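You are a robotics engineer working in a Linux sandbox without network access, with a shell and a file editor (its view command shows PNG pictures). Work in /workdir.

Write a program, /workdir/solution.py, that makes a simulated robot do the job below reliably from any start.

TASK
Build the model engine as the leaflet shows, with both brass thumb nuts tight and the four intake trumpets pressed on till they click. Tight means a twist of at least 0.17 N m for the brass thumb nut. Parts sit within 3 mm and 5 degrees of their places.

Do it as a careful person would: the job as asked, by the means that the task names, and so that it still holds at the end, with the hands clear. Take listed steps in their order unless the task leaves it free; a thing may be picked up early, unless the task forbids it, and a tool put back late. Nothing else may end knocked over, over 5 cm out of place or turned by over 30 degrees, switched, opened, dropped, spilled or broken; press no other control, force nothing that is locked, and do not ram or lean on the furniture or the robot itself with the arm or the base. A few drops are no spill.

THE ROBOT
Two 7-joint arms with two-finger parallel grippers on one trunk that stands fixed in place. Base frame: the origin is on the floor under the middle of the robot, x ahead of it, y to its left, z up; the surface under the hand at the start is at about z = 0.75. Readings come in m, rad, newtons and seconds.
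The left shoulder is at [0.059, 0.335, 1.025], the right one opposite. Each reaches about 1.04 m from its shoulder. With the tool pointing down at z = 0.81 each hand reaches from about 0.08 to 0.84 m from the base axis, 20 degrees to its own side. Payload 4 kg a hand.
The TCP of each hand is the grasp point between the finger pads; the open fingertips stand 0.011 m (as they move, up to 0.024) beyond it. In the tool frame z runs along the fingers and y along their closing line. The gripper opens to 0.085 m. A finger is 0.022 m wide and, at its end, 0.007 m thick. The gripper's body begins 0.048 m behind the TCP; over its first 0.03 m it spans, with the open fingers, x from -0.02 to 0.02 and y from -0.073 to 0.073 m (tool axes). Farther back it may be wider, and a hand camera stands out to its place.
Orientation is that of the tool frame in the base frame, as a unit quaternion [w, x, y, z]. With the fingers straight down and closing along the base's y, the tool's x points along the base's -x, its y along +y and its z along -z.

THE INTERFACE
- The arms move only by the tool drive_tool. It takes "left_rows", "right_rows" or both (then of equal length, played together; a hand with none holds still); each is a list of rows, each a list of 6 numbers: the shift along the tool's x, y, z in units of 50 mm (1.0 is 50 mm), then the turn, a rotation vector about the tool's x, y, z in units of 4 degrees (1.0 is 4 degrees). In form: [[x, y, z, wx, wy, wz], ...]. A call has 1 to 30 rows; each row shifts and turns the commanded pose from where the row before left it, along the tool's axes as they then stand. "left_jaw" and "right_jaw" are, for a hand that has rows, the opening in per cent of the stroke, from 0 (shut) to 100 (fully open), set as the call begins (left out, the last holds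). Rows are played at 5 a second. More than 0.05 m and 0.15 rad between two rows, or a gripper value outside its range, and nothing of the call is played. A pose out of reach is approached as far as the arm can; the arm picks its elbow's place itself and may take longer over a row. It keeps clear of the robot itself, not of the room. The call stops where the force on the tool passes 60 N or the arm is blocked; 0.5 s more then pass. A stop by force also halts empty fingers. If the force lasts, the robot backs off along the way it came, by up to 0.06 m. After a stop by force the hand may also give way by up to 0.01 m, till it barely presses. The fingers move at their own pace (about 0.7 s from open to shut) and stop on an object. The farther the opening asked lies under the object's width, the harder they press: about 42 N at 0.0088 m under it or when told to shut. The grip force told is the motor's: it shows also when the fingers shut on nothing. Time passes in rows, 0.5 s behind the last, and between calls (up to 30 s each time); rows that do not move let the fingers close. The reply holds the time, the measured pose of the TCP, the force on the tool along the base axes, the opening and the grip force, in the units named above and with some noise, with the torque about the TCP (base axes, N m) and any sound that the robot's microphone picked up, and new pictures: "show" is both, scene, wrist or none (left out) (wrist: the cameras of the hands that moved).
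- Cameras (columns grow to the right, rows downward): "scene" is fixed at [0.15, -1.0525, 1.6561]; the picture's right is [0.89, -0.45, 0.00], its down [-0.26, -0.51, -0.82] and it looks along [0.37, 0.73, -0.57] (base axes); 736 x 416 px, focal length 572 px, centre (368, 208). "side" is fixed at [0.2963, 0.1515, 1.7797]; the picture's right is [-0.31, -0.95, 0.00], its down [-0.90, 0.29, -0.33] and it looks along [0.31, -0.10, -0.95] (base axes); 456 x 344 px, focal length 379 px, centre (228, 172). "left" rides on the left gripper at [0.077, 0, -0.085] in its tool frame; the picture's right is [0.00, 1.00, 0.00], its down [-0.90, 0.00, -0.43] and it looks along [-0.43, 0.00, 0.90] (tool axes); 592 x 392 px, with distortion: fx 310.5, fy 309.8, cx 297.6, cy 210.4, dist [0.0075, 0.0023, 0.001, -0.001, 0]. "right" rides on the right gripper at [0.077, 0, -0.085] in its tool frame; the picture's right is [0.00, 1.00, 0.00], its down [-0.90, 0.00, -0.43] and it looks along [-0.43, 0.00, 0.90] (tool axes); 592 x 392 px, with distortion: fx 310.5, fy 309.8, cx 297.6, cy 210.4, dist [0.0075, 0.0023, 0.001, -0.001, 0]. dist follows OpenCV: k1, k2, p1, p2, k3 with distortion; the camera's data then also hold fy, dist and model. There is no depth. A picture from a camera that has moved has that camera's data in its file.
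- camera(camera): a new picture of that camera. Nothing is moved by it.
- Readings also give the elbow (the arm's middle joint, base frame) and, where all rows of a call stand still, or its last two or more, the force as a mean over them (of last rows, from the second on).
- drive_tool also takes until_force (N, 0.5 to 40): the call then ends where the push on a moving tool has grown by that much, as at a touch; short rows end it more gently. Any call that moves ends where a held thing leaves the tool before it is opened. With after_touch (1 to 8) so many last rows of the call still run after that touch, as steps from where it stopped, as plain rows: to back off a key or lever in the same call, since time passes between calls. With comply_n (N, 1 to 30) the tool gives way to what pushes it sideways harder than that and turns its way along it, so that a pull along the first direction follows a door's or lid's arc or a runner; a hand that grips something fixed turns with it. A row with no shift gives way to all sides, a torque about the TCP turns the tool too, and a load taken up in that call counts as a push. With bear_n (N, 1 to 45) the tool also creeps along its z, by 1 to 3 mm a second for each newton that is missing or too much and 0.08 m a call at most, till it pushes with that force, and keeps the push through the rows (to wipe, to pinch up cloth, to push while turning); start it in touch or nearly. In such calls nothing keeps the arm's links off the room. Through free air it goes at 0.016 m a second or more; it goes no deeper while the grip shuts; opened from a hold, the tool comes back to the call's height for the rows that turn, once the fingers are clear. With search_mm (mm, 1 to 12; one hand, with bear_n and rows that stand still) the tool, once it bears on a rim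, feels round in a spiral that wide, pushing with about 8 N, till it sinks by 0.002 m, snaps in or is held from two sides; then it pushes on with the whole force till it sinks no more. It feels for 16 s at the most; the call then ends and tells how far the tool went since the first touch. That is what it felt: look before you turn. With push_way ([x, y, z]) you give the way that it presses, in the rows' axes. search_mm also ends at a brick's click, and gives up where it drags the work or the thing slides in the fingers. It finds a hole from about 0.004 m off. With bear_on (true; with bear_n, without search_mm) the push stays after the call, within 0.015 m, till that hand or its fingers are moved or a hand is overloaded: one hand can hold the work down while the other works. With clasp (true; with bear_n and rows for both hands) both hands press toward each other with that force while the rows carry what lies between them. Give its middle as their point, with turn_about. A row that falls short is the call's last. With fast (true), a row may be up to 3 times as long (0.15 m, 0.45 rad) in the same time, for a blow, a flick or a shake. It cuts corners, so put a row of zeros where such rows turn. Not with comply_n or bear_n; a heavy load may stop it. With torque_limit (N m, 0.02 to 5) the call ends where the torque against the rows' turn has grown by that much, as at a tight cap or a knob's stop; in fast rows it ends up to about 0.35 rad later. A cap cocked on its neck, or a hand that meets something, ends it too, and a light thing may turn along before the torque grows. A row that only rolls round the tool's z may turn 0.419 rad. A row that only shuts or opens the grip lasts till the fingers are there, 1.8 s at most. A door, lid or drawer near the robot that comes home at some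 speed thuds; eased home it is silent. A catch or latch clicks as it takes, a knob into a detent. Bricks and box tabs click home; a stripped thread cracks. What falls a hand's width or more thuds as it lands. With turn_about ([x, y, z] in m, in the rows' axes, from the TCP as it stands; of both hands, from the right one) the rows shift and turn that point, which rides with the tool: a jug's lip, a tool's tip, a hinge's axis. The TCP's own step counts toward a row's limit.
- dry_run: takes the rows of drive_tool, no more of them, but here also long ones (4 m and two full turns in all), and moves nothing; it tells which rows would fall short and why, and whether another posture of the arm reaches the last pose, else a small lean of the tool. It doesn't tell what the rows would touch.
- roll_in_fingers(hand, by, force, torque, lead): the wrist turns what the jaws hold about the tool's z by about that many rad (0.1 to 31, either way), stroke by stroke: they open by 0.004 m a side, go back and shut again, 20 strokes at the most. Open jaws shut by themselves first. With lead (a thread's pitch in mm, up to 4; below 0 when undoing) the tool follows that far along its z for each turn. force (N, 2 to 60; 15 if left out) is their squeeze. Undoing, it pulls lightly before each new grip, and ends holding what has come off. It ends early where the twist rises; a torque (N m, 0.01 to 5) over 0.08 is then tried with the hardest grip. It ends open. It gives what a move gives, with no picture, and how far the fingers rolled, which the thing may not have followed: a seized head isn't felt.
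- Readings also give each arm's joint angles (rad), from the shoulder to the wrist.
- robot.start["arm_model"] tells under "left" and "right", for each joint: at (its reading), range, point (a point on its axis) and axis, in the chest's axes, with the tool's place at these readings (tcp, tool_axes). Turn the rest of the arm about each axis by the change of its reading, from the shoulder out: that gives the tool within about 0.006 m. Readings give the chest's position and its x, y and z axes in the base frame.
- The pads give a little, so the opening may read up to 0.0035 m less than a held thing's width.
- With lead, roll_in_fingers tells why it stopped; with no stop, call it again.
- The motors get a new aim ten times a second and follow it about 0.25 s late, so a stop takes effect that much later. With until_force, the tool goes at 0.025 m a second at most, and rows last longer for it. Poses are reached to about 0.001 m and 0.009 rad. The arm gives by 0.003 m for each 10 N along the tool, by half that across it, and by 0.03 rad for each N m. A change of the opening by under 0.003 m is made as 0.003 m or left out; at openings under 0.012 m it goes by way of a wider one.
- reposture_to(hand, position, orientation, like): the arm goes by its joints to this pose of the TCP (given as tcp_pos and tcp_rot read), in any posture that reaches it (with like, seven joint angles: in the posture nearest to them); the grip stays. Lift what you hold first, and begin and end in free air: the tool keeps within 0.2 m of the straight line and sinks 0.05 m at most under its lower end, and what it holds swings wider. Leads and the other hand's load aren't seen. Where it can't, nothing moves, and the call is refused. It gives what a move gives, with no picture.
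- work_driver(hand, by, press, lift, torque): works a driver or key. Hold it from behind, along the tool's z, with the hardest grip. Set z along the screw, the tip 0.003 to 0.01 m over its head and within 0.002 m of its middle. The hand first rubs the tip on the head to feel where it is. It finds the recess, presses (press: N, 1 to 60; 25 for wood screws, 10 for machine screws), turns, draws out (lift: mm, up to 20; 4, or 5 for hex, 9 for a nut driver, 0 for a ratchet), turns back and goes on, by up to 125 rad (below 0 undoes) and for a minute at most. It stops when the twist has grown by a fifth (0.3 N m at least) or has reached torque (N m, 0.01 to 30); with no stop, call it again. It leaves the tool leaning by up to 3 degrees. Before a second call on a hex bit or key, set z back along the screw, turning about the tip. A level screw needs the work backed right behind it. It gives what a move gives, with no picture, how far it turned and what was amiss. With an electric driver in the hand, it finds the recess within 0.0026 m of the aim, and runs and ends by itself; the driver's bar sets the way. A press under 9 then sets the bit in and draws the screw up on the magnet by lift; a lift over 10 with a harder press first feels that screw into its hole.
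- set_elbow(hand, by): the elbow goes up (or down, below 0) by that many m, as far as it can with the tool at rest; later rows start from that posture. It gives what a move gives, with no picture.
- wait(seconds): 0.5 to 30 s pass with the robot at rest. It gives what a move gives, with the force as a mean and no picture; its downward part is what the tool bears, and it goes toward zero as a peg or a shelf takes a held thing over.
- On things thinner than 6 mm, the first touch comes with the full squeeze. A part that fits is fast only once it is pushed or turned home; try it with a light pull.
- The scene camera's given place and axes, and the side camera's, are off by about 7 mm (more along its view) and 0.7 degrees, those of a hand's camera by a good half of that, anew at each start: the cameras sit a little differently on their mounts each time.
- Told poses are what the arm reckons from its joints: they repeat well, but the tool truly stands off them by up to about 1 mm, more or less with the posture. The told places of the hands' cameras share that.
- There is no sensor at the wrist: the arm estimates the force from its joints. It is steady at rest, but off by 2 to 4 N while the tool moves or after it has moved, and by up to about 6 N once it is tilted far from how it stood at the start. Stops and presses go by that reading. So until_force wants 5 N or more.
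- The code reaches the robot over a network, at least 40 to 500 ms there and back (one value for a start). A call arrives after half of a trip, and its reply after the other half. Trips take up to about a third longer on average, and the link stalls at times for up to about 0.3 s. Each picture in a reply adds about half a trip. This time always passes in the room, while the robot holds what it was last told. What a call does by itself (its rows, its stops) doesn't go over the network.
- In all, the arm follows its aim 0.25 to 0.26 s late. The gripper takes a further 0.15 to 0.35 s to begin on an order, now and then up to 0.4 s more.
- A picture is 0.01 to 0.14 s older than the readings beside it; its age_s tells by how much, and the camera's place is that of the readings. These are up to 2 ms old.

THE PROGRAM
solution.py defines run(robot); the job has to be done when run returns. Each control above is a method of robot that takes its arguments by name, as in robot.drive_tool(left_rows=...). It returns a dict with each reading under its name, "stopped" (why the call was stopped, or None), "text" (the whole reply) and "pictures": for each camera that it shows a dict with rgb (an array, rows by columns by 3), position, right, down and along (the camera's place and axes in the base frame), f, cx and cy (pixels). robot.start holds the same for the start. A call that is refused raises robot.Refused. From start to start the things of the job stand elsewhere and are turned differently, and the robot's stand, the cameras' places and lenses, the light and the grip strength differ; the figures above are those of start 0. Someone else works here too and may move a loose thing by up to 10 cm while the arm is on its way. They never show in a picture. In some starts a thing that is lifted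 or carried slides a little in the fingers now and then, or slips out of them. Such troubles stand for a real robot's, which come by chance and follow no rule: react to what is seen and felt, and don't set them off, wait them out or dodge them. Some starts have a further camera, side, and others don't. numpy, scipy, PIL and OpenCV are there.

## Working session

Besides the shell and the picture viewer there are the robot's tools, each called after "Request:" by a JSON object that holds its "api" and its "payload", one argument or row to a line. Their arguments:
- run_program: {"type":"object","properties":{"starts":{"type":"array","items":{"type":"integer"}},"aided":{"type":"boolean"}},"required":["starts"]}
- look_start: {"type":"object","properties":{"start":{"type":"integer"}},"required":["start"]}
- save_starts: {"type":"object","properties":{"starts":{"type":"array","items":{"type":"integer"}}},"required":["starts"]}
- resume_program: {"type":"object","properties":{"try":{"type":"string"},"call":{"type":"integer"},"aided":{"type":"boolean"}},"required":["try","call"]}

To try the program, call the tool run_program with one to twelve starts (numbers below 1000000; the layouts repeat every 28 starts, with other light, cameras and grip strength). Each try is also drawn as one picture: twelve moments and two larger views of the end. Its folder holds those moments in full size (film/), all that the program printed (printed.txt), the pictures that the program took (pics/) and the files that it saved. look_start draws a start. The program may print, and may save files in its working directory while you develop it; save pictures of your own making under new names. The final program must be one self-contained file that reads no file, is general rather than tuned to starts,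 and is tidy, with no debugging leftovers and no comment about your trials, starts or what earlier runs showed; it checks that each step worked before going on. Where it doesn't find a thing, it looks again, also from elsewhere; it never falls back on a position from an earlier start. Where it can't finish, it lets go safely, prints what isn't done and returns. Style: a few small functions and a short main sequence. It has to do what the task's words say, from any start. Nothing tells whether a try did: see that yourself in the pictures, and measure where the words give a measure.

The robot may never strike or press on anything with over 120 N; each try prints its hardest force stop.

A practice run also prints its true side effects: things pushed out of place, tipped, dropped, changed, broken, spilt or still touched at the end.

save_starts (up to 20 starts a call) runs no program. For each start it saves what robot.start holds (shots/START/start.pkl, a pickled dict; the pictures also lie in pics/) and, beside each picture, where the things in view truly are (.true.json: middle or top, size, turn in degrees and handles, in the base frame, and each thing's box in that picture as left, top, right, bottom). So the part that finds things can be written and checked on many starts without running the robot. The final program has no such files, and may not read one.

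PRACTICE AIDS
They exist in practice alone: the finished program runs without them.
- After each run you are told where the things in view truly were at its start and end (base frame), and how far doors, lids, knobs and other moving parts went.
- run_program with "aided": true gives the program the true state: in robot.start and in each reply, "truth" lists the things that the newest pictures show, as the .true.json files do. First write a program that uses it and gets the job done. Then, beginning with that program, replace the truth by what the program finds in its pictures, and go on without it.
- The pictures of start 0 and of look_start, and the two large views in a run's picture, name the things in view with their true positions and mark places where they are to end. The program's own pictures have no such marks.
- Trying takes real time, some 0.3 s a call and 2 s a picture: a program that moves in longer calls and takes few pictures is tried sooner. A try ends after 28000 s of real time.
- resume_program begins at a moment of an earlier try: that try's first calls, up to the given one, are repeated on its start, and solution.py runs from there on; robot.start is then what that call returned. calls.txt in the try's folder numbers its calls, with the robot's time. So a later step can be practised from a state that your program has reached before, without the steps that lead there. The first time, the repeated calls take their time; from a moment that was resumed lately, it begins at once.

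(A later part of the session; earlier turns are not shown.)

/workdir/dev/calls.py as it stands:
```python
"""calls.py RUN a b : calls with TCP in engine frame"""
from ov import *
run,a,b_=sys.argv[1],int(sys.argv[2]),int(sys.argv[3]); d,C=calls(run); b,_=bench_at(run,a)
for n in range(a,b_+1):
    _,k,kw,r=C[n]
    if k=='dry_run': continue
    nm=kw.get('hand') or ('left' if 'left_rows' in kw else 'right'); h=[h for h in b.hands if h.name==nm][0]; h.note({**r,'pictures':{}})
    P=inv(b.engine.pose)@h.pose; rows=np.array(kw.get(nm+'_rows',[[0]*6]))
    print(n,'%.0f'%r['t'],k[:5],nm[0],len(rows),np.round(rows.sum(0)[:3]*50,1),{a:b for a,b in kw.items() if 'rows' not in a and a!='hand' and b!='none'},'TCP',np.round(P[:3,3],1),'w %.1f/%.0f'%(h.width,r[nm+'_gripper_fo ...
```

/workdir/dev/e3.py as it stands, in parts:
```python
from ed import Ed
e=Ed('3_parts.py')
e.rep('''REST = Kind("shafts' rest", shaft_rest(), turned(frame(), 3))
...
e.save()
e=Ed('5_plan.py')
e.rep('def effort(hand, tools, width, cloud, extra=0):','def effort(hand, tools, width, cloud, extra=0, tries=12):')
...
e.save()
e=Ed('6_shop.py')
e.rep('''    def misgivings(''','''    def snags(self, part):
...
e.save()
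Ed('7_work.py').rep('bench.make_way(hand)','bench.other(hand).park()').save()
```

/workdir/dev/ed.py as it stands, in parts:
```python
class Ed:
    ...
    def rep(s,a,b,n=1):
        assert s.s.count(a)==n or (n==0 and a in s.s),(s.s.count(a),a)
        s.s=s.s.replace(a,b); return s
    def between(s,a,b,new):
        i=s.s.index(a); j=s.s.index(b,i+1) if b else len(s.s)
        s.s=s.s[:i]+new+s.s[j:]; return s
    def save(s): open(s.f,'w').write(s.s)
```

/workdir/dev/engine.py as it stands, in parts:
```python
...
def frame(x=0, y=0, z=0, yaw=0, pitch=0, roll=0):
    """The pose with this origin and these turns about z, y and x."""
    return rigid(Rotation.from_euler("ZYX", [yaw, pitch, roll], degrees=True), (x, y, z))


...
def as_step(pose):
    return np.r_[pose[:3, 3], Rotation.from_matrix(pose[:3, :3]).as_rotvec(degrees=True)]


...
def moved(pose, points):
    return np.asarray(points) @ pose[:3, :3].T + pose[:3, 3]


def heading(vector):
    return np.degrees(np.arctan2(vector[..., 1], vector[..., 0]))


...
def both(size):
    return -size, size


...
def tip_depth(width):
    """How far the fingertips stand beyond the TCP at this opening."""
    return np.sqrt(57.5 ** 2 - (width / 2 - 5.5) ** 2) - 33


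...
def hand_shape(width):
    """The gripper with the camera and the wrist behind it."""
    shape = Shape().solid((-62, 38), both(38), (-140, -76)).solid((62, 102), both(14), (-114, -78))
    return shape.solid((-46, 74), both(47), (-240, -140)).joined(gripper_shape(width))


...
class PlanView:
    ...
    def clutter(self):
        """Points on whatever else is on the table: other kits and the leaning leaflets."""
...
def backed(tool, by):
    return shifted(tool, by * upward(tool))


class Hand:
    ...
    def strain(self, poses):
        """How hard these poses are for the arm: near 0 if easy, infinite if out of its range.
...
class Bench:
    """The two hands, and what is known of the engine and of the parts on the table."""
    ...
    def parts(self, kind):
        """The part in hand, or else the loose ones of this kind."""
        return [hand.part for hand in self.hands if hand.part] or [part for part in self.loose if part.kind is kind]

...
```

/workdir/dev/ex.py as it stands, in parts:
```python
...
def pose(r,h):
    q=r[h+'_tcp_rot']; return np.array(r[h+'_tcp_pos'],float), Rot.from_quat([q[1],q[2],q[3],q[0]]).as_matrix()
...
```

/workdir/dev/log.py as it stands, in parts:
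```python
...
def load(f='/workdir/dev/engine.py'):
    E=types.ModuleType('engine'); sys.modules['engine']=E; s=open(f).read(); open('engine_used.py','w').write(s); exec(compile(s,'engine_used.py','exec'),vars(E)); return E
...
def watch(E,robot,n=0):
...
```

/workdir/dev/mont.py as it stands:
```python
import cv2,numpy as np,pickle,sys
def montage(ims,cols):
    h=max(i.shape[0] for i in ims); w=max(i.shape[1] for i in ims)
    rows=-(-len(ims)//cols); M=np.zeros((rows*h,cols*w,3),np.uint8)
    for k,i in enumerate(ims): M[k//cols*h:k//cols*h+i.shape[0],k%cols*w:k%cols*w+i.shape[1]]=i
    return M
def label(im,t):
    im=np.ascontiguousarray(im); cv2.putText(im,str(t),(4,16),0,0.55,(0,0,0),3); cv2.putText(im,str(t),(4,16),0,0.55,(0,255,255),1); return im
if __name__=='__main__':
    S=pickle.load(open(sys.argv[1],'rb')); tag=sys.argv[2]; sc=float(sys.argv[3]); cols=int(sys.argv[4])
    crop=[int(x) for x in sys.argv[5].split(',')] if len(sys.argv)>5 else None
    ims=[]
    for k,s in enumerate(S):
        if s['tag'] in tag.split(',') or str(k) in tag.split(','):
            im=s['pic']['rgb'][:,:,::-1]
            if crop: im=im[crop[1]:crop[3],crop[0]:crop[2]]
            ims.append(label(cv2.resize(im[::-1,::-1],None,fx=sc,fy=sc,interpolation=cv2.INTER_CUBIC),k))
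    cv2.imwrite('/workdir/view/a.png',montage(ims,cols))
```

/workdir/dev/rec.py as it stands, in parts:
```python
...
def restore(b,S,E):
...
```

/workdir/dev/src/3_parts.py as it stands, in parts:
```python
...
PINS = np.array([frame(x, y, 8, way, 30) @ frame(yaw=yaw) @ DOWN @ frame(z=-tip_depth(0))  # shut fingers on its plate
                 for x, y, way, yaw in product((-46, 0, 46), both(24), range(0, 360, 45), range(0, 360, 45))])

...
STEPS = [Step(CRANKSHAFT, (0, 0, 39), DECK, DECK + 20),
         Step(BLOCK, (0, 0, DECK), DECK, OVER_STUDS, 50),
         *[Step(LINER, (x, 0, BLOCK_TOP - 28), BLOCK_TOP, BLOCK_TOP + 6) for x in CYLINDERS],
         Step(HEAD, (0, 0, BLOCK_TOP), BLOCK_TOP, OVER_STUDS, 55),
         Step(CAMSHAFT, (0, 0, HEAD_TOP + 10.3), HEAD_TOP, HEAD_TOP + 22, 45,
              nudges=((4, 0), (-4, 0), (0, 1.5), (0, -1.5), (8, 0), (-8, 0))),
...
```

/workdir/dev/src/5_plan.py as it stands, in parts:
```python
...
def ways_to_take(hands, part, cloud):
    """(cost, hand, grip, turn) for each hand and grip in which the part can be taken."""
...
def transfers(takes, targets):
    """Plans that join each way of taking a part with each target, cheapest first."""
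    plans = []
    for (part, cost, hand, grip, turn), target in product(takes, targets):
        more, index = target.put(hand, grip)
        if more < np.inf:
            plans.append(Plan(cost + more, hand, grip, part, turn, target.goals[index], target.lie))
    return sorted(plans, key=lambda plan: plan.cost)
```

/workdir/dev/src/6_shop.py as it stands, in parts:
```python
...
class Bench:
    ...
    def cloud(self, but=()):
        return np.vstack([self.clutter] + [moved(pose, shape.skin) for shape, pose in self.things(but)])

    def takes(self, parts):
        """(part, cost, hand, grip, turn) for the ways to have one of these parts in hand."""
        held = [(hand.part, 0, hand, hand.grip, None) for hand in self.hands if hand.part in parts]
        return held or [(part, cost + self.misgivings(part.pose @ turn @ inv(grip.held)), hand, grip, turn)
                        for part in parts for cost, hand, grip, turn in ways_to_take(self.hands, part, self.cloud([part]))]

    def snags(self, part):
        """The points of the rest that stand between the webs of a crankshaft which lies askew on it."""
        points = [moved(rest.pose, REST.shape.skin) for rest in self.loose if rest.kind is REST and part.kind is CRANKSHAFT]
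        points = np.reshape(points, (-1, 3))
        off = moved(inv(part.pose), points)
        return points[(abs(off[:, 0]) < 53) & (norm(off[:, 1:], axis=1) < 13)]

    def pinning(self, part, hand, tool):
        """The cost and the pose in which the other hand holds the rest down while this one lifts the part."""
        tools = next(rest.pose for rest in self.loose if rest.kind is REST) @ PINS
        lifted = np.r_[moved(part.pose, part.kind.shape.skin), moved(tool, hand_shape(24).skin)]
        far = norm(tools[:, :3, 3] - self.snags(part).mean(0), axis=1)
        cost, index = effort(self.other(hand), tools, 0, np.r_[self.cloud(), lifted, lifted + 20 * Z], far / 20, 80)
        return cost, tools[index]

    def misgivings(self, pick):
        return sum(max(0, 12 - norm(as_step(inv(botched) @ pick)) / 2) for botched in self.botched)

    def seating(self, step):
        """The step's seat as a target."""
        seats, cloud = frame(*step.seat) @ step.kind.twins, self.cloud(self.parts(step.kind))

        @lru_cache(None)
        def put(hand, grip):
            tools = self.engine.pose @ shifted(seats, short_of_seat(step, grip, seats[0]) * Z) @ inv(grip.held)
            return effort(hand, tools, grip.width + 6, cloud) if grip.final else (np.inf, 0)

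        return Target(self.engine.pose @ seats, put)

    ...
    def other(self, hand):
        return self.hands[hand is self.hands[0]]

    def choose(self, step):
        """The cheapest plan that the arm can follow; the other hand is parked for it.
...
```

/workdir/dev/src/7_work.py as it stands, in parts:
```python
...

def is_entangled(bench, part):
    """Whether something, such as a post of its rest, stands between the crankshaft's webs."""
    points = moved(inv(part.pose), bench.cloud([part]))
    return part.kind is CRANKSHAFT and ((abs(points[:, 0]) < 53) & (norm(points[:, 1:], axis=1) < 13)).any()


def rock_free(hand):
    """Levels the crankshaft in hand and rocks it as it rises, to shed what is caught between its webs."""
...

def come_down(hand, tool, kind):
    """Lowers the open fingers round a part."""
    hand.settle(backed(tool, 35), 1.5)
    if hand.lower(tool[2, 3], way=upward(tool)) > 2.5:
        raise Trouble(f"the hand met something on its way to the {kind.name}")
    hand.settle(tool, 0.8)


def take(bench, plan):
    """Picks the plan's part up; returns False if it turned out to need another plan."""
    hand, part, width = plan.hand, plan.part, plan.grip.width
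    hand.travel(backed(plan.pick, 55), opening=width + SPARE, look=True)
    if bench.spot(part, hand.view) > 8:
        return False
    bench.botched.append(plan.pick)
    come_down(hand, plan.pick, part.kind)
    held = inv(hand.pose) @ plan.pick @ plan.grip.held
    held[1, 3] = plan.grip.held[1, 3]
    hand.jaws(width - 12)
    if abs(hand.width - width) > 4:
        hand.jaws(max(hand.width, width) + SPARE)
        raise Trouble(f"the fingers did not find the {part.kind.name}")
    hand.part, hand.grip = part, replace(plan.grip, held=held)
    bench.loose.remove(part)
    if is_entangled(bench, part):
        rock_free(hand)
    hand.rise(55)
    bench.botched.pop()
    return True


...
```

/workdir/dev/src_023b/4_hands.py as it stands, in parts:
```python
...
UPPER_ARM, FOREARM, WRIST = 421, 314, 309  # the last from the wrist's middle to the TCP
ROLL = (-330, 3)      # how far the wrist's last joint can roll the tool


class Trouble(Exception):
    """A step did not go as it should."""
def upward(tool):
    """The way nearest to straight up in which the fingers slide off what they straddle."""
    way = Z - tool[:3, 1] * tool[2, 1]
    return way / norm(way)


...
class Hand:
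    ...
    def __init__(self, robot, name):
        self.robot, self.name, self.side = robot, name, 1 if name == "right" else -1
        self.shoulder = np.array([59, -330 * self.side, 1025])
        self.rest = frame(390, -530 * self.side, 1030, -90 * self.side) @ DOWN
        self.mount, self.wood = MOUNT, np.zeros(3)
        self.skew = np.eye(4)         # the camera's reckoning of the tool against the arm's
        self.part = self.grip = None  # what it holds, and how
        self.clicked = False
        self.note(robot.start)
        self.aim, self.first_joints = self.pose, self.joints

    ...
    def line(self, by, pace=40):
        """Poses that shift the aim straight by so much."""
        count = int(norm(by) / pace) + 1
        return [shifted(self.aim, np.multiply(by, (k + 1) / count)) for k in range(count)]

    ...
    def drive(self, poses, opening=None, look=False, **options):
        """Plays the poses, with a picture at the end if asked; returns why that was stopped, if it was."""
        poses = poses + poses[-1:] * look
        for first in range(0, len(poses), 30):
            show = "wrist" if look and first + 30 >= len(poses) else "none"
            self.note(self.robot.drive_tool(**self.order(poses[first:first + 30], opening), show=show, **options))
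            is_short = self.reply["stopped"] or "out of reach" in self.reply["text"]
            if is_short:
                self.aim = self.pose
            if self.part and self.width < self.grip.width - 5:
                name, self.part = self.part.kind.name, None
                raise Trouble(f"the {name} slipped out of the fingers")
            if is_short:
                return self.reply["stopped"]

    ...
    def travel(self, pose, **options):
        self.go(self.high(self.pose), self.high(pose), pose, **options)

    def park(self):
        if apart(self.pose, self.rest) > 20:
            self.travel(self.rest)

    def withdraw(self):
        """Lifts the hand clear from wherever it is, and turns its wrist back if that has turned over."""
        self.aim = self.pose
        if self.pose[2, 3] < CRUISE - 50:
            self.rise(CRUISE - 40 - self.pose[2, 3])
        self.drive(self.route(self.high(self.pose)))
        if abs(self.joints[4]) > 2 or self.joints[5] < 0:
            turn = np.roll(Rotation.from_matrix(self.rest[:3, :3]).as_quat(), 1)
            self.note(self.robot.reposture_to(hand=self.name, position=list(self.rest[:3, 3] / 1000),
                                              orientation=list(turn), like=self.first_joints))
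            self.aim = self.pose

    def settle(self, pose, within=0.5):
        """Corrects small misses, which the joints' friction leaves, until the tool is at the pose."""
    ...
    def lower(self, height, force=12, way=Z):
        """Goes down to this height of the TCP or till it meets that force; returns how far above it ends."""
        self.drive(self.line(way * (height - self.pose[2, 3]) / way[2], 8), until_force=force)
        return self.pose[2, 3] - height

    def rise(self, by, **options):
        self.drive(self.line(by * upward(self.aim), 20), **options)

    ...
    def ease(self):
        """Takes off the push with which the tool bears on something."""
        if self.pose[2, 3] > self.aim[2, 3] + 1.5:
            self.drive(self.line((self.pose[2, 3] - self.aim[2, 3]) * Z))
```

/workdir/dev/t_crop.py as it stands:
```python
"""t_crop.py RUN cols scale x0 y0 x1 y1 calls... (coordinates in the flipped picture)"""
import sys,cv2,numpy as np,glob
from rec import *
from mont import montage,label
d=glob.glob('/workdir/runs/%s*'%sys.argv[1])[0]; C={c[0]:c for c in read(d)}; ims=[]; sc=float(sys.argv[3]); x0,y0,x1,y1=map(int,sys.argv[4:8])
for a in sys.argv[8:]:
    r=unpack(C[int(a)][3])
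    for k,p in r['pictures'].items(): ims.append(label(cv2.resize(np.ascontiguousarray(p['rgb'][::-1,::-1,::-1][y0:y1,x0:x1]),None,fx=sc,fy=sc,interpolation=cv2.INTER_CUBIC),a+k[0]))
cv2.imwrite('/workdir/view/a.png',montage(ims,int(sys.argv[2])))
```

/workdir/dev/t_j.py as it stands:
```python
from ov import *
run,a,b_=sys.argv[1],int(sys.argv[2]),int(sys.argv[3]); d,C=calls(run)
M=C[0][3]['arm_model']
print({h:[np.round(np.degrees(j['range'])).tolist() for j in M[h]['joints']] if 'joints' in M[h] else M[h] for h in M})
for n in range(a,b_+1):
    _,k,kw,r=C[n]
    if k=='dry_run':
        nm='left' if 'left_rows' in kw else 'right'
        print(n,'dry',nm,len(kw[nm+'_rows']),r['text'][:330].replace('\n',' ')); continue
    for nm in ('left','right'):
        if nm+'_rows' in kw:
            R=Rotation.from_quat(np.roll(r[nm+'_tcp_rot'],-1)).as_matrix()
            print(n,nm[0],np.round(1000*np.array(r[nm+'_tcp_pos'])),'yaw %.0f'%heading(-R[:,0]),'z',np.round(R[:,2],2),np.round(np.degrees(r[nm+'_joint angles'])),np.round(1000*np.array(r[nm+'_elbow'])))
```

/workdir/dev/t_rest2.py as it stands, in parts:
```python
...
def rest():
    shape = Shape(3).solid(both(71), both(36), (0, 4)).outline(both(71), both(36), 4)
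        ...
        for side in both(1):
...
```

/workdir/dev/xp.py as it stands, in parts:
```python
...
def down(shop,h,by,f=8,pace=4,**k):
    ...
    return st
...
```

```bash
cd /workdir/dev; cat > t_pin2.py <<'EOF'
from sv import *
run='024_start50'
b=Bench(FR0()); restore(b,pickle.load(open('/workdir/runs/%s/state_8.pkl'%run,'rb')),E); c=b.parts(CRANKSHAFT)[0]; rest=[p for p in b.loose if p.kind is REST][0]
print(np.round(rest.pose[:3,3]),heading(rest.pose[:3,0]))
print('crank ends in rest',np.round(moved(inv(rest.pose)@c.pose,[(-87,0,0),(-42,0,0),(28,0,0),(85,0,0)])))
cl=b.clutter[norm(b.clutter[:,:2]-rest.pose[:2,3],axis=1)<120]; print('clutter',len(cl),np.unique(np.round(cl[cl[:,2]<756][:,:2]/6)*6,axis=0)[:60].tolist())
G={'clutter':b.clutter,'engine':moved(b.engine.pose,b.built.shape.skin),'rest':moved(rest.pose,REST.shape.skin),'crank':moved(c.pose,c.kind.shape.skin),'crank20':moved(c.pose,c.kind.shape.skin)+20*Z}
out=[]
for x,y,way,tilt,yaw in product((40,46,52),(-30,-24,24,30),range(0,360,45),(20,30),range(0,360,45)):
    T=rest.pose@frame(x,y,8,way,tilt)@frame(yaw=yaw)@DOWN@frame(z=-tip_depth(0)); st=b.hands[1].strain(T)
    if st>8: continue
    g={k:min(hand_shape(0).gap(moved(inv(p),v[norm(v[:,:2]-T[:2,3],axis=1)<200])).min(initial=99) for p in (T,backed(T,20),backed(T,60))) for k,v in G.items()}
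    out.append((min(g.values()),x,y,way,tilt,yaw,np.round(T[:3,2],2),st,g))
for o in sorted(out,key=lambda o:-o[0])[:14]: print(o[1:7],'%.0f'%o[7],{k:round(v) for k,v in o[8].items()})
EOF
python t_pin2.py
```

```text
[ 725. -105.  750.] -100.4546155574855
crank ends in rest [[111.  12.  27.]
 [ 67.   4.  27.]
 [ -2. -10.  27.]
 [-58. -21.  27.]]
clutter 263 [[792.0, -198.0], [792.0, -192.0], [792.0, -186.0], [792.0, -180.0], [792.0, -174.0], [792.0, -168.0], [792.0, -162.0], [792.0, -156.0], [792.0, -150.0], [792.0, -144.0], [792.0, -138.0], [792.0, -132.0], [792.0, -126.0], [792.0, -120.0], [792.0, -114.0], [792.0, -108.0], [792.0, -102.0], [792.0, -96.0], [792.0, -90.0], [792.0, -84.0], [792.0, -78.0], [792.0, -72.0], [792.0, -66.0], [792.0, -60.0], [792.0, -54.0], [792.0, -48.0], [792.0, -42.0], [792.0, -36.0], [792.0, -30.0], [792.0, -24.0], [792.0, -18.0], [792.0, -12.0], [792.0, -6.0], [798.0, -132.0], [798.0, -126.0], [798.0, -120.0], [798.0, -114.0], [798.0, -108.0], [798.0, -102.0], [798.0, -96.0], [798.0, -90.0], [798.0, -84.0], [798.0, -78.0], [798.0, -72.0], [798.0, -66.0], [798.0, -60.0], [798.0, -54.0], [798.0, -48.0], [798.0, -42.0], [798.0, -36.0], [798.0, -30.0]]
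(52, -30, 225, 20, 225, array([ 0.19, -0.28, -0.94])) 2 {'clutter': 66, 'engine': 9, 'rest': 6, 'crank': 5, 'crank20': 6}
(52, -30, 225, 30, 225, array([ 0.28, -0.41, -0.87])) 2 {'clutter': 66, 'engine': 12, 'rest': 4, 'crank': 5, 'crank20': 5}
(52, -24, 315, 30, 135, array([ 0.41,  0.28, -0.87])) 7 {'clutter': 65, 'engine': 9, 'rest': 3, 'crank': 4, 'crank20': 6}
(52, -30, 0, 30, 90, array([ 0.09,  0.49, -0.87])) 2 {'clutter': 64, 'engine': 16, 'rest': 6, 'crank': 7, 'crank20': 3}
(52, -30, 0, 30, 270, array([ 0.09,  0.49, -0.87])) 2 {'clutter': 43, 'engine': 16, 'rest': 6, 'crank': 7, 'crank20': 3}
(52, -30, 315, 20, 0, array([ 0.28,  0.19, -0.94])) 2 {'clutter': 59, 'engine': 6, 'rest': 7, 'crank': 5, 'crank20': 3}
(52, -30, 315, 20, 135, array([ 0.28,  0.19, -0.94])) 2 {'clutter': 71, 'engine': 3, 'rest': 7, 'crank': 7, 'crank20': 9}
(52, -24, 315, 20, 135, array([ 0.28,  0.19, -0.94])) 2 {'clutter': 67, 'engine': 3, 'rest': 5, 'crank': 2, 'crank20': 4}
(46, -24, 315, 30, 135, array([ 0.41,  0.28, -0.87])) 7 {'clutter': 64, 'engine': 7, 'rest': 5, 'crank': 2, 'crank20': 5}
(52, -30, 225, 30, 0, array([ 0.28, -0.41, -0.87])) 3 {'clutter': 60, 'engine': 5, 'rest': 3, 'crank': 6, 'crank20': 2}
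(52, -30, 225, 30, 180, array([ 0.28, -0.41, -0.87])) 2 {'clutter': 60, 'engine': 3, 'rest': 3, 'crank': 6, 'crank20': 2}
(52, -24, 315, 30, 0, array([ 0.41,  0.28, -0.87])) 7 {'clutter': 55, 'engine': 2, 'rest': 4, 'crank': 3, 'crank20': 2}
(46, -30, 315, 20, 0, array([ 0.28,  0.19, -0.94])) 2 {'clutter': 59, 'engine': 10, 'rest': 4, 'crank': 5, 'crank20': 2}
(46, -30, 0, 30, 90, array([ 0.09,  0.49, -0.87])) 2 {'clutter': 63, 'engine': 16, 'rest': 7, 'crank': 6, 'crank20': 2}
```

```bash
cd /workdir/dev; cat > e4.py <<'EOF'
from ed import Ed
Ed('3_parts.py').rep('product((-46, 0, 46), both(24),','product((-52, 0, 52), both(29),').save()
e=Ed('6_shop.py')
e.between('    def takes(','    def snags(','''    def takes(self, parts):
        """(cost, part, hand, grip, turn) for the ways to have one of these parts in hand."""
        ways = [(0, hand.part, hand, hand.grip, None) for hand in self.hands if hand.part in parts]
        for part in [] if ways else parts:
            for cost, hand, grip, turn in ways_to_take(self.hands, part, self.cloud([part])):
                pick = part.pose @ turn @ inv(grip.held)
                cost += sum(max(0, 12 - norm(as_step(inv(botched) @ pick)) / 2) for botched in self.botched)
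                if len(self.snags(part)):
                    cost += self.pinning(part, hand, pick)[0]
                ways.append((cost, part, hand, grip, turn))
        return ways

''')
e.between('    def misgivings(','    def seating(','')
e.rep('lifted + 20 * Z], far / 20, 80)','lifted + 15 * Z], far / 20, 30)')
e.save()
Ed('5_plan.py').rep('for (part, cost, hand, grip, turn), target','for (cost, part, hand, grip, turn), target').save()
e=Ed('7_work.py')
e.between('def is_entangled(','def come_down(','''def pull_free(bench, hand):
    """Draws the crankshaft in hand off its rest, which the other hand holds down."""
    helper, (_, pin) = bench.other(hand), bench.pinning(hand.part, hand, hand.pose)
    helper.travel(backed(pin, 50), opening=0)
    helper.settle(backed(pin, 40), 1)
    helper.lower(pin[2, 3] - 3, 8, upward(pin))
    helper.drive(helper.line(-15 * Z, 3))
    for k in range(8):
        hand.drive(hand.line(3 * Z, 2), look=k % 2)
        print(k, (hand.pose - hand.aim)[:3, 3].round(1), hand.reply[hand.name + "_wrist_force"], hand.reply[hand.name + "_ft_torque"], hand.reply[helper.name + "_wrist_force"])
    helper.ease()
    helper.rise(70)
    helper.park()


''')
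e.rep('''    if is_entangled(bench, part):
        rock_free(hand)
''','''    if len(bench.snags(part)):
        pull_free(bench, hand)
''')
e.between('    if hand.lower(tool[2, 3], way=upward(tool)) > 2.5:','def take(','''    left = hand.lower(tool[2, 3], way=upward(tool))
    if left > 4:
        raise Trouble(f"the hand met something on its way to the {kind.name}")
    hand.ease()
    hand.settle(backed(tool, left * (left > 1.5)), 0.8)


''')
e.save()
e=Ed('4_hands.py')
e.rep('''ROLL = (-330, 3)      # how far the wrist's last joint can roll the tool
''','''ROLL = (-330, 3)      # how far the wrist's last joint can roll the tool
AT_EASE = [0, 0.3, -0.3, 1.6, 0.1, 1.3, 2]  # joint angles with neither shoulder nor wrist turned over
''')
e.rep('self.aim, self.first_joints = self.pose, self.joints','self.aim = self.pose')
e.rep('like=self.first_joints','like=AT_EASE')
e.rep('and turns its wrist back if that has turned over','and sets the arm right if a joint has turned over')
e.rep('if abs(self.joints[4]) > 2 or self.joints[5] < 0:','if self.joints[1] < 0 or abs(self.joints[4]) > 2 or self.joints[5] < 0:')
e.save()
EOF
python e4.py; python t_j.py 024_start31 38 41 | tail -n +2 | cut -c1-150; python t_j.py 024_start45 9 9 | tail -n +2 | cut -c1-150; cd ..; cat > solution.py <<'EOF'
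import sys; sys.path.insert(0,'/workdir/dev')
from log import *
def run(robot):
    E=load(); G=watch(E,robot,8); b=E.Bench(G.R); restore(b,pickle.load(open('/workdir/runs/024_start50/state_8.pkl','rb')),E)
    for h in b.hands: h.aim=h.pose
    for i in range(3):
        plan=b.choose(E.STEPS[0])
        if E.take(b,plan): break
    plan.hand.rise(10,look=True)
EOF
cd dev; python build.py
```

```text
38 r [ 388. -530. 1027.] yaw -90 z [ 0.    0.01 -1.  ] [-62.  16. -38.  96.  10.  72. 111.] [ 106. -429. 1431.]
39 dry left 7 every row is in reach
40 l [507.  76. 833.] yaw 68 z [ 0.01 -0.   -1.  ] [  5.  49. -44.  89.  39.  58.  52.] [ 374.  312. 1305.]
41 l [508.  76. 813.] yaw 69 z [-0.  0. -1.] [  5.  51. -43.  89.  39.  56.  51.] [ 383.  307. 1294.]
9 r [ 391. -531. 1030.] yaw -90 z [ 0.01  0.   -1.  ] [-55.  14. -29.  95.   7.  72. 114.] [ 112. -415. 1434.]
```

Request:
{"api": "resume_program", "payload": {
  "try": "024_start50",
  "call": 8
}}

```text
start 50: the program ran to its end; ended at 90 s after 24 calls; force stops 0; side effects: eng crank is still touched; picture: runs/027_start50/film.png
truly, at the start (base frame, m): engine crankcase middle [0.6, -0.07, 0.82], turned -88.0 degrees; crankshaft middle [0.716, -0.128, 0.777], turned 91.0 degrees; cylinder block middle [0.459, 0.172, 0.77], turned 151.0 degrees; cylinder liner middle [0.774, 0.261, 0.764], turned -149.0 degrees; cylinder liner middle [0.578, 0.08, 0.764], turned 150.0 degrees; cylinder liner middle [0.642, 0.185, 0.764], turned -140.0 degrees; cylinder liner middle [0.671, 0.236, 0.764], turned -75.0 degrees; cylinder head middle [0.568, -0.317, 0.767], turned -104.0 degrees; camshaft middle [0.655, 0.093, 0.757], turned 142.0 degrees; cam cover middle [0.448, -0.041, 0.762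], turned -98.0 degrees; brass thumb nut middle [0.703, -0.444, 0.757], turned -74.0 degrees; brass thumb nut middle [0.702, -0.295, 0.757], turned 74.0 degrees; intake trumpet middle [0.495, -0.185, 0.76], turned 66.0 degrees; intake trumpet middle [0.811, -0.37, 0.76], turned 148.0 degrees; intake trumpet middle [0.696, -0.347, 0.76], turned -133.0 degrees; intake trumpet middle [0.757, -0.335, 0.76], turned -44.0 degrees
truly, at the end (base frame, m): engine crankcase middle [0.6, -0.07, 0.82], turned -88.0 degrees; crankshaft middle [0.695, -0.128, 0.856], turned 94.0 degrees; cylinder block middle [0.459, 0.172, 0.77], turned 151.0 degrees; cylinder liner middle [0.774, 0.261, 0.764], turned -149.0 degrees; cylinder liner middle [0.578, 0.08, 0.764], turned 150.0 degrees; cylinder liner middle [0.642, 0.185, 0.764], turned -140.0 degrees; cylinder head middle [0.568, -0.317, 0.767], turned -104.0 degrees; camshaft middle [0.655, 0.093, 0.757], turned 142.0 degrees; cam cover middle [0.448, -0.041, 0.762], turned -98.0 degrees; brass thumb nut middle [0.703, -0.444, 0.757], turned -74.0 degrees; brass thumb nut middle [0.702, -0.295, 0.757], turned 74.0 degrees; intake trumpet middle [0.495, -0.185, 0.76], turned 66.0 degrees; intake trumpet middle [0.811, -0.37, 0.76], turned 148.0 degrees; intake trumpet middle [0.696, -0.347, 0.76], turned -133.0 degrees; intake trumpet middle [0.757, -0.335, 0.76], turned -44.0 degrees; wooden shaft rest middle [0.703, -0.101, 0.847], turned -96.0 degrees
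```

```bash
cd /workdir; cat runs/027_start50/log.txt | cut -c1-190; cd dev;  python calls.py 027_start50 9 32 | cut -c1-170; python t_crop.py 027_start50 3 1.3 100 0 490 392 11 21 23 25 27 32
```

```text
  10   42 PLAN crankshaft l cost 37 from [716.1 -129.4 27.2] tilt 28 -> stage0 [380.0 40.0] tilt 18 22.6s J56 [23.3 73.2]
  12   53   spot 56/56/23/23/20/20/31/31 m 68 [2.1 0.3 -0.0 -0.0 -0.0 -0.2]
  18   67   lower left 2.0  F [-0.5 -1.8 5.2] 
  20   70 PRINT 0 [ 0.1  0.3 -2.4] [1.4, 0.6, -2.7] [-0.34, -0.3, -0.12] [-10.3, -6.3, 27.2]
  21   72 PRINT 1 [ 0.0  0.4 -5.2] [2.6, -0.5, -5.7] [-0.36, -0.32, 0.04] [-9.7, -5.8, 27.0]
  22   73 PRINT 2 [ 0.1  0.6 -7.6] [3.2, -1.6, -9.1] [-0.21, -0.48, 0.3] [-9.3, -6.1, 26.9]
  23   75 PRINT 3 [-0.1  0.7 -9.9] [3.4, -1.4, -9.8] [0.04, -0.4, 0.33] [-9.5, -5.9, 27.0]
  24   76 PRINT 4 [ -1.1   0.8 -10.9] [3.9, -2.5, -11.1] [-0.03, -0.21, 0.37] [-9.7, -5.5, 27.4]
  25   77 PRINT 5 [ -1.5   0.6 -11.8] [3.0, -2.3, -10.9] [0.14, -0.22, 0.24] [-9.9, -5.7, 27.6]
  26   79 PRINT 6 [ -1.7   0.6 -12.4] [1.5, -2.4, -11.8] [0.3, -0.51, 0.33] [-9.2, -4.5, 28.1]
  27   80 PRINT 7 [ -2.0   0.1 -14.0] [2.1, -3.2, -11.1] [0.11, -0.28, 0.29] [-7.8, -3.6, 28.3]
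  31   89   took w 23.7
9 42 drive r 15 [-141.8 -391.2  -55.2] {} TCP [ 452.2 -224.6  282. ] w 17.1/0 F [ 0.  0. -1.] Tz 0.04  
11 49 drive l 30 [191.  -27.7  51.3] {'left_jaw': 42.790152403282534} TCP [-83.1  64.5 229.5] w 36.9/0 F [-2.  1.  1.] Tz 0.01  
12 53 drive l 13 [-18.8  32.  158.3] {'left_jaw': 42.790152403282534, 'show': 'wrist'} TCP [25.5 90.7 95.5] w 36.9/0 F [-2.  0. -1.] Tz 0.09  
13 55 drive l 1 [ 7.7 -0.5 17.4] {} TCP [24.4 96.3 78. ] w 36.9/0 F [-2. -0. -1.] Tz 0.21  
14 58 drive l 5 [12.  -0.1 33.5] {'until_force': 12} TCP [ 24.  108.6  44.1] w 36.9/0 F [-1.  0. -0.] Tz 0.03  
15 59 drive l 1 [0. 0. 0.] {'left_jaw': 13.481828839390387} TCP [ 24.5 108.7  44.8] w 23.7/26 F [-1.  1.  0.] Tz -0.03  
16 64 drive r 17 [ 83.8 300.2 274.1] {'right_jaw': 0.0} TCP [119.7  76.9  70.8] w 0.0/19 F [1. 1. 0.] Tz 0.03  
17 65 drive r 1 [-0.3  0.9  8.6] {} TCP [115.   78.1  64.7] w 0.0/19 F [ 0. -0.  1.] Tz 0.07  
18 67 drive r 6 [ 0.3  0.  44.5] {'until_force': 8} TCP [93.9 82.9 28.2] w 0.0/19 F [-0. -2.  5.] Tz 0.04  
19 69 drive r 6 [ 0.1 -7.5 13. ] {} TCP [93.9 82.9 28. ] w 0.0/18 F [-10.  -6.  27.] Tz -0.01  
20 70 drive l 2 [-0.9  1.  -2.7] {} TCP [ 24.9 108.3  45.3] w 23.7/26 F [ 1.  1. -3.] Tz -0.12  
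21 72 drive l 3 [-0.9  1.  -2.7] {'show': 'wrist'} TCP [ 24.5 108.1  45.4] w 23.7/26 F [ 3. -0. -6.] Tz 0.04  
22 73 drive l 2 [-0.9  1.  -2.7] {} TCP [ 24.3 108.2  46. ] w 23.7/26 F [ 3. -2. -9.] Tz 0.30  
23 75 drive l 3 [-0.9  1.  -2.7] {'show': 'wrist'} TCP [ 24.2 108.3  46.9] w 23.7/25 F [  3.  -1. -10.] Tz 0.33  
24 76 drive l 2 [-0.9  1.  -2.7] {} TCP [ 24.1 107.3  48.9] w 23.7/25 F [  4.  -2. -11.] Tz 0.37  
25 77 drive l 3 [-0.9  1.  -2.7] {'show': 'wrist'} TCP [ 24.3 106.8  50.8] w 23.7/26 F [  3.  -2. -11.] Tz 0.24  
26 79 drive l 2 [-0.9  1.  -2.7] {} TCP [ 24.3 106.6  53.2] w 23.7/26 F [  2.  -2. -12.] Tz 0.33  
27 80 drive l 3 [-0.9  1.  -2.7] {'show': 'wrist'} TCP [ 24.7 106.2  54.8] w 23.7/26 F [  2.  -3. -11.] Tz 0.29  
28 81 drive r 1 [ -0.1   8.  -13.8] {} TCP [91.2 84.7 31.8] w 0.0/18 F [2. 2. 7.] Tz -0.02  
29 83 drive r 4 [ -0.7   0.  -70. ] {} TCP [127.1  76.5  88.2] w 0.0/19 F [-1. -0.  0.] Tz -0.24  
30 87 drive r 16 [ -33.5 -306.7 -274.9] {} TCP [ 451.5 -224.1  281.5] w 0.0/18 F [ 1. -0.  0.] Tz 0.10  
31 89 drive l 3 [-18.5   0.  -51.8] {} TCP [ 24.3  89.8 119.8] w 23.7/26 F [-1.  0. -2.] Tz -0.01  
32 90 drive l 2 [-3.4  0.  -9.4] {'show': 'wrist'} TCP [ 24.4  86.2 128.6] w 23.7/26 F [-1.  1. -1.] Tz -0.06  
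```

```bash
cd /workdir; ls; ls dev dev/src; wc -l dev/src/*.py; cat solution.py; ls runs | tail -15
```

```text
dev
pics
runs
shots
solution.py
start0
view
dev:
__pycache__
build.py
cache
cal0.pkl
calls.py
e1.py
e2.py
e3.py
e4.py
ed.py
engine.py
ex.py
fit0.py
log.py
m_2.py
m_3.py
m_4.py
m_all.py
m_case.py
mont.py
ov.py
pic.py
poses.pkl
rec.py
src
src_022
src_023
src_023b
src_023pre
src_v1
stub.py
sv.py
t1.py
t_cal.py
t_cal2.py
t_cal3.py
t_cam.py
t_cam2.py
t_cam3.py
t_cam4.py
t_camloc.py
t_chroma.py
t_clut.py
t_col.py
t_cov.py
t_crop.py
t_dim.py
t_edge.py
t_find.py
t_grip.py
t_j.py
t_j2.py
t_lay.py
t_leaf.py
t_lin.py
t_loc.py
t_mock.py
t_off.py
t_pin.py
t_pin2.py
t_plan.py
t_plan2.py
t_plan3.py
t_plan4.py
t_plan5.py
t_rest0.py
t_rest1.py
t_rest2.py
t_rest3.py
t_rest4.py
t_show.py
t_smoke.py
t_spot.py
t_v.py
t_x.py
tab.py
truthtab.py
tv.py
two.sh
wedge.py
xp.py

dev/src:
1_shapes.py
2_vision.py
3_parts.py
4_hands.py
5_plan.py
6_shop.py
7_work.py
  293 dev/src/1_shapes.py
  296 dev/src/2_vision.py
  130 dev/src/3_parts.py
  178 dev/src/4_hands.py
   95 dev/src/5_plan.py
  255 dev/src/6_shop.py
  231 dev/src/7_work.py
 1478 total
import sys; sys.path.insert(0,'/workdir/dev')
from log import *
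def run(robot):
    E=load(); G=watch(E,robot,8); b=E.Bench(G.R); restore(b,pickle.load(open('/workdir/runs/024_start50/state_8.pkl','rb')),E)
    for h in b.hands: h.aim=h.pose
    for i in range(3):
        plan=b.choose(E.STEPS[0])
        if E.take(b,plan): break
    plan.hand.rise(10,look=True)
023_start33
023_start34
023_start35
023_start36
023_start41
023_start45
023_start50
023_start51
024_start31
024_start45
024_start48
024_start50
025_start50
026_start50
027_start50
```

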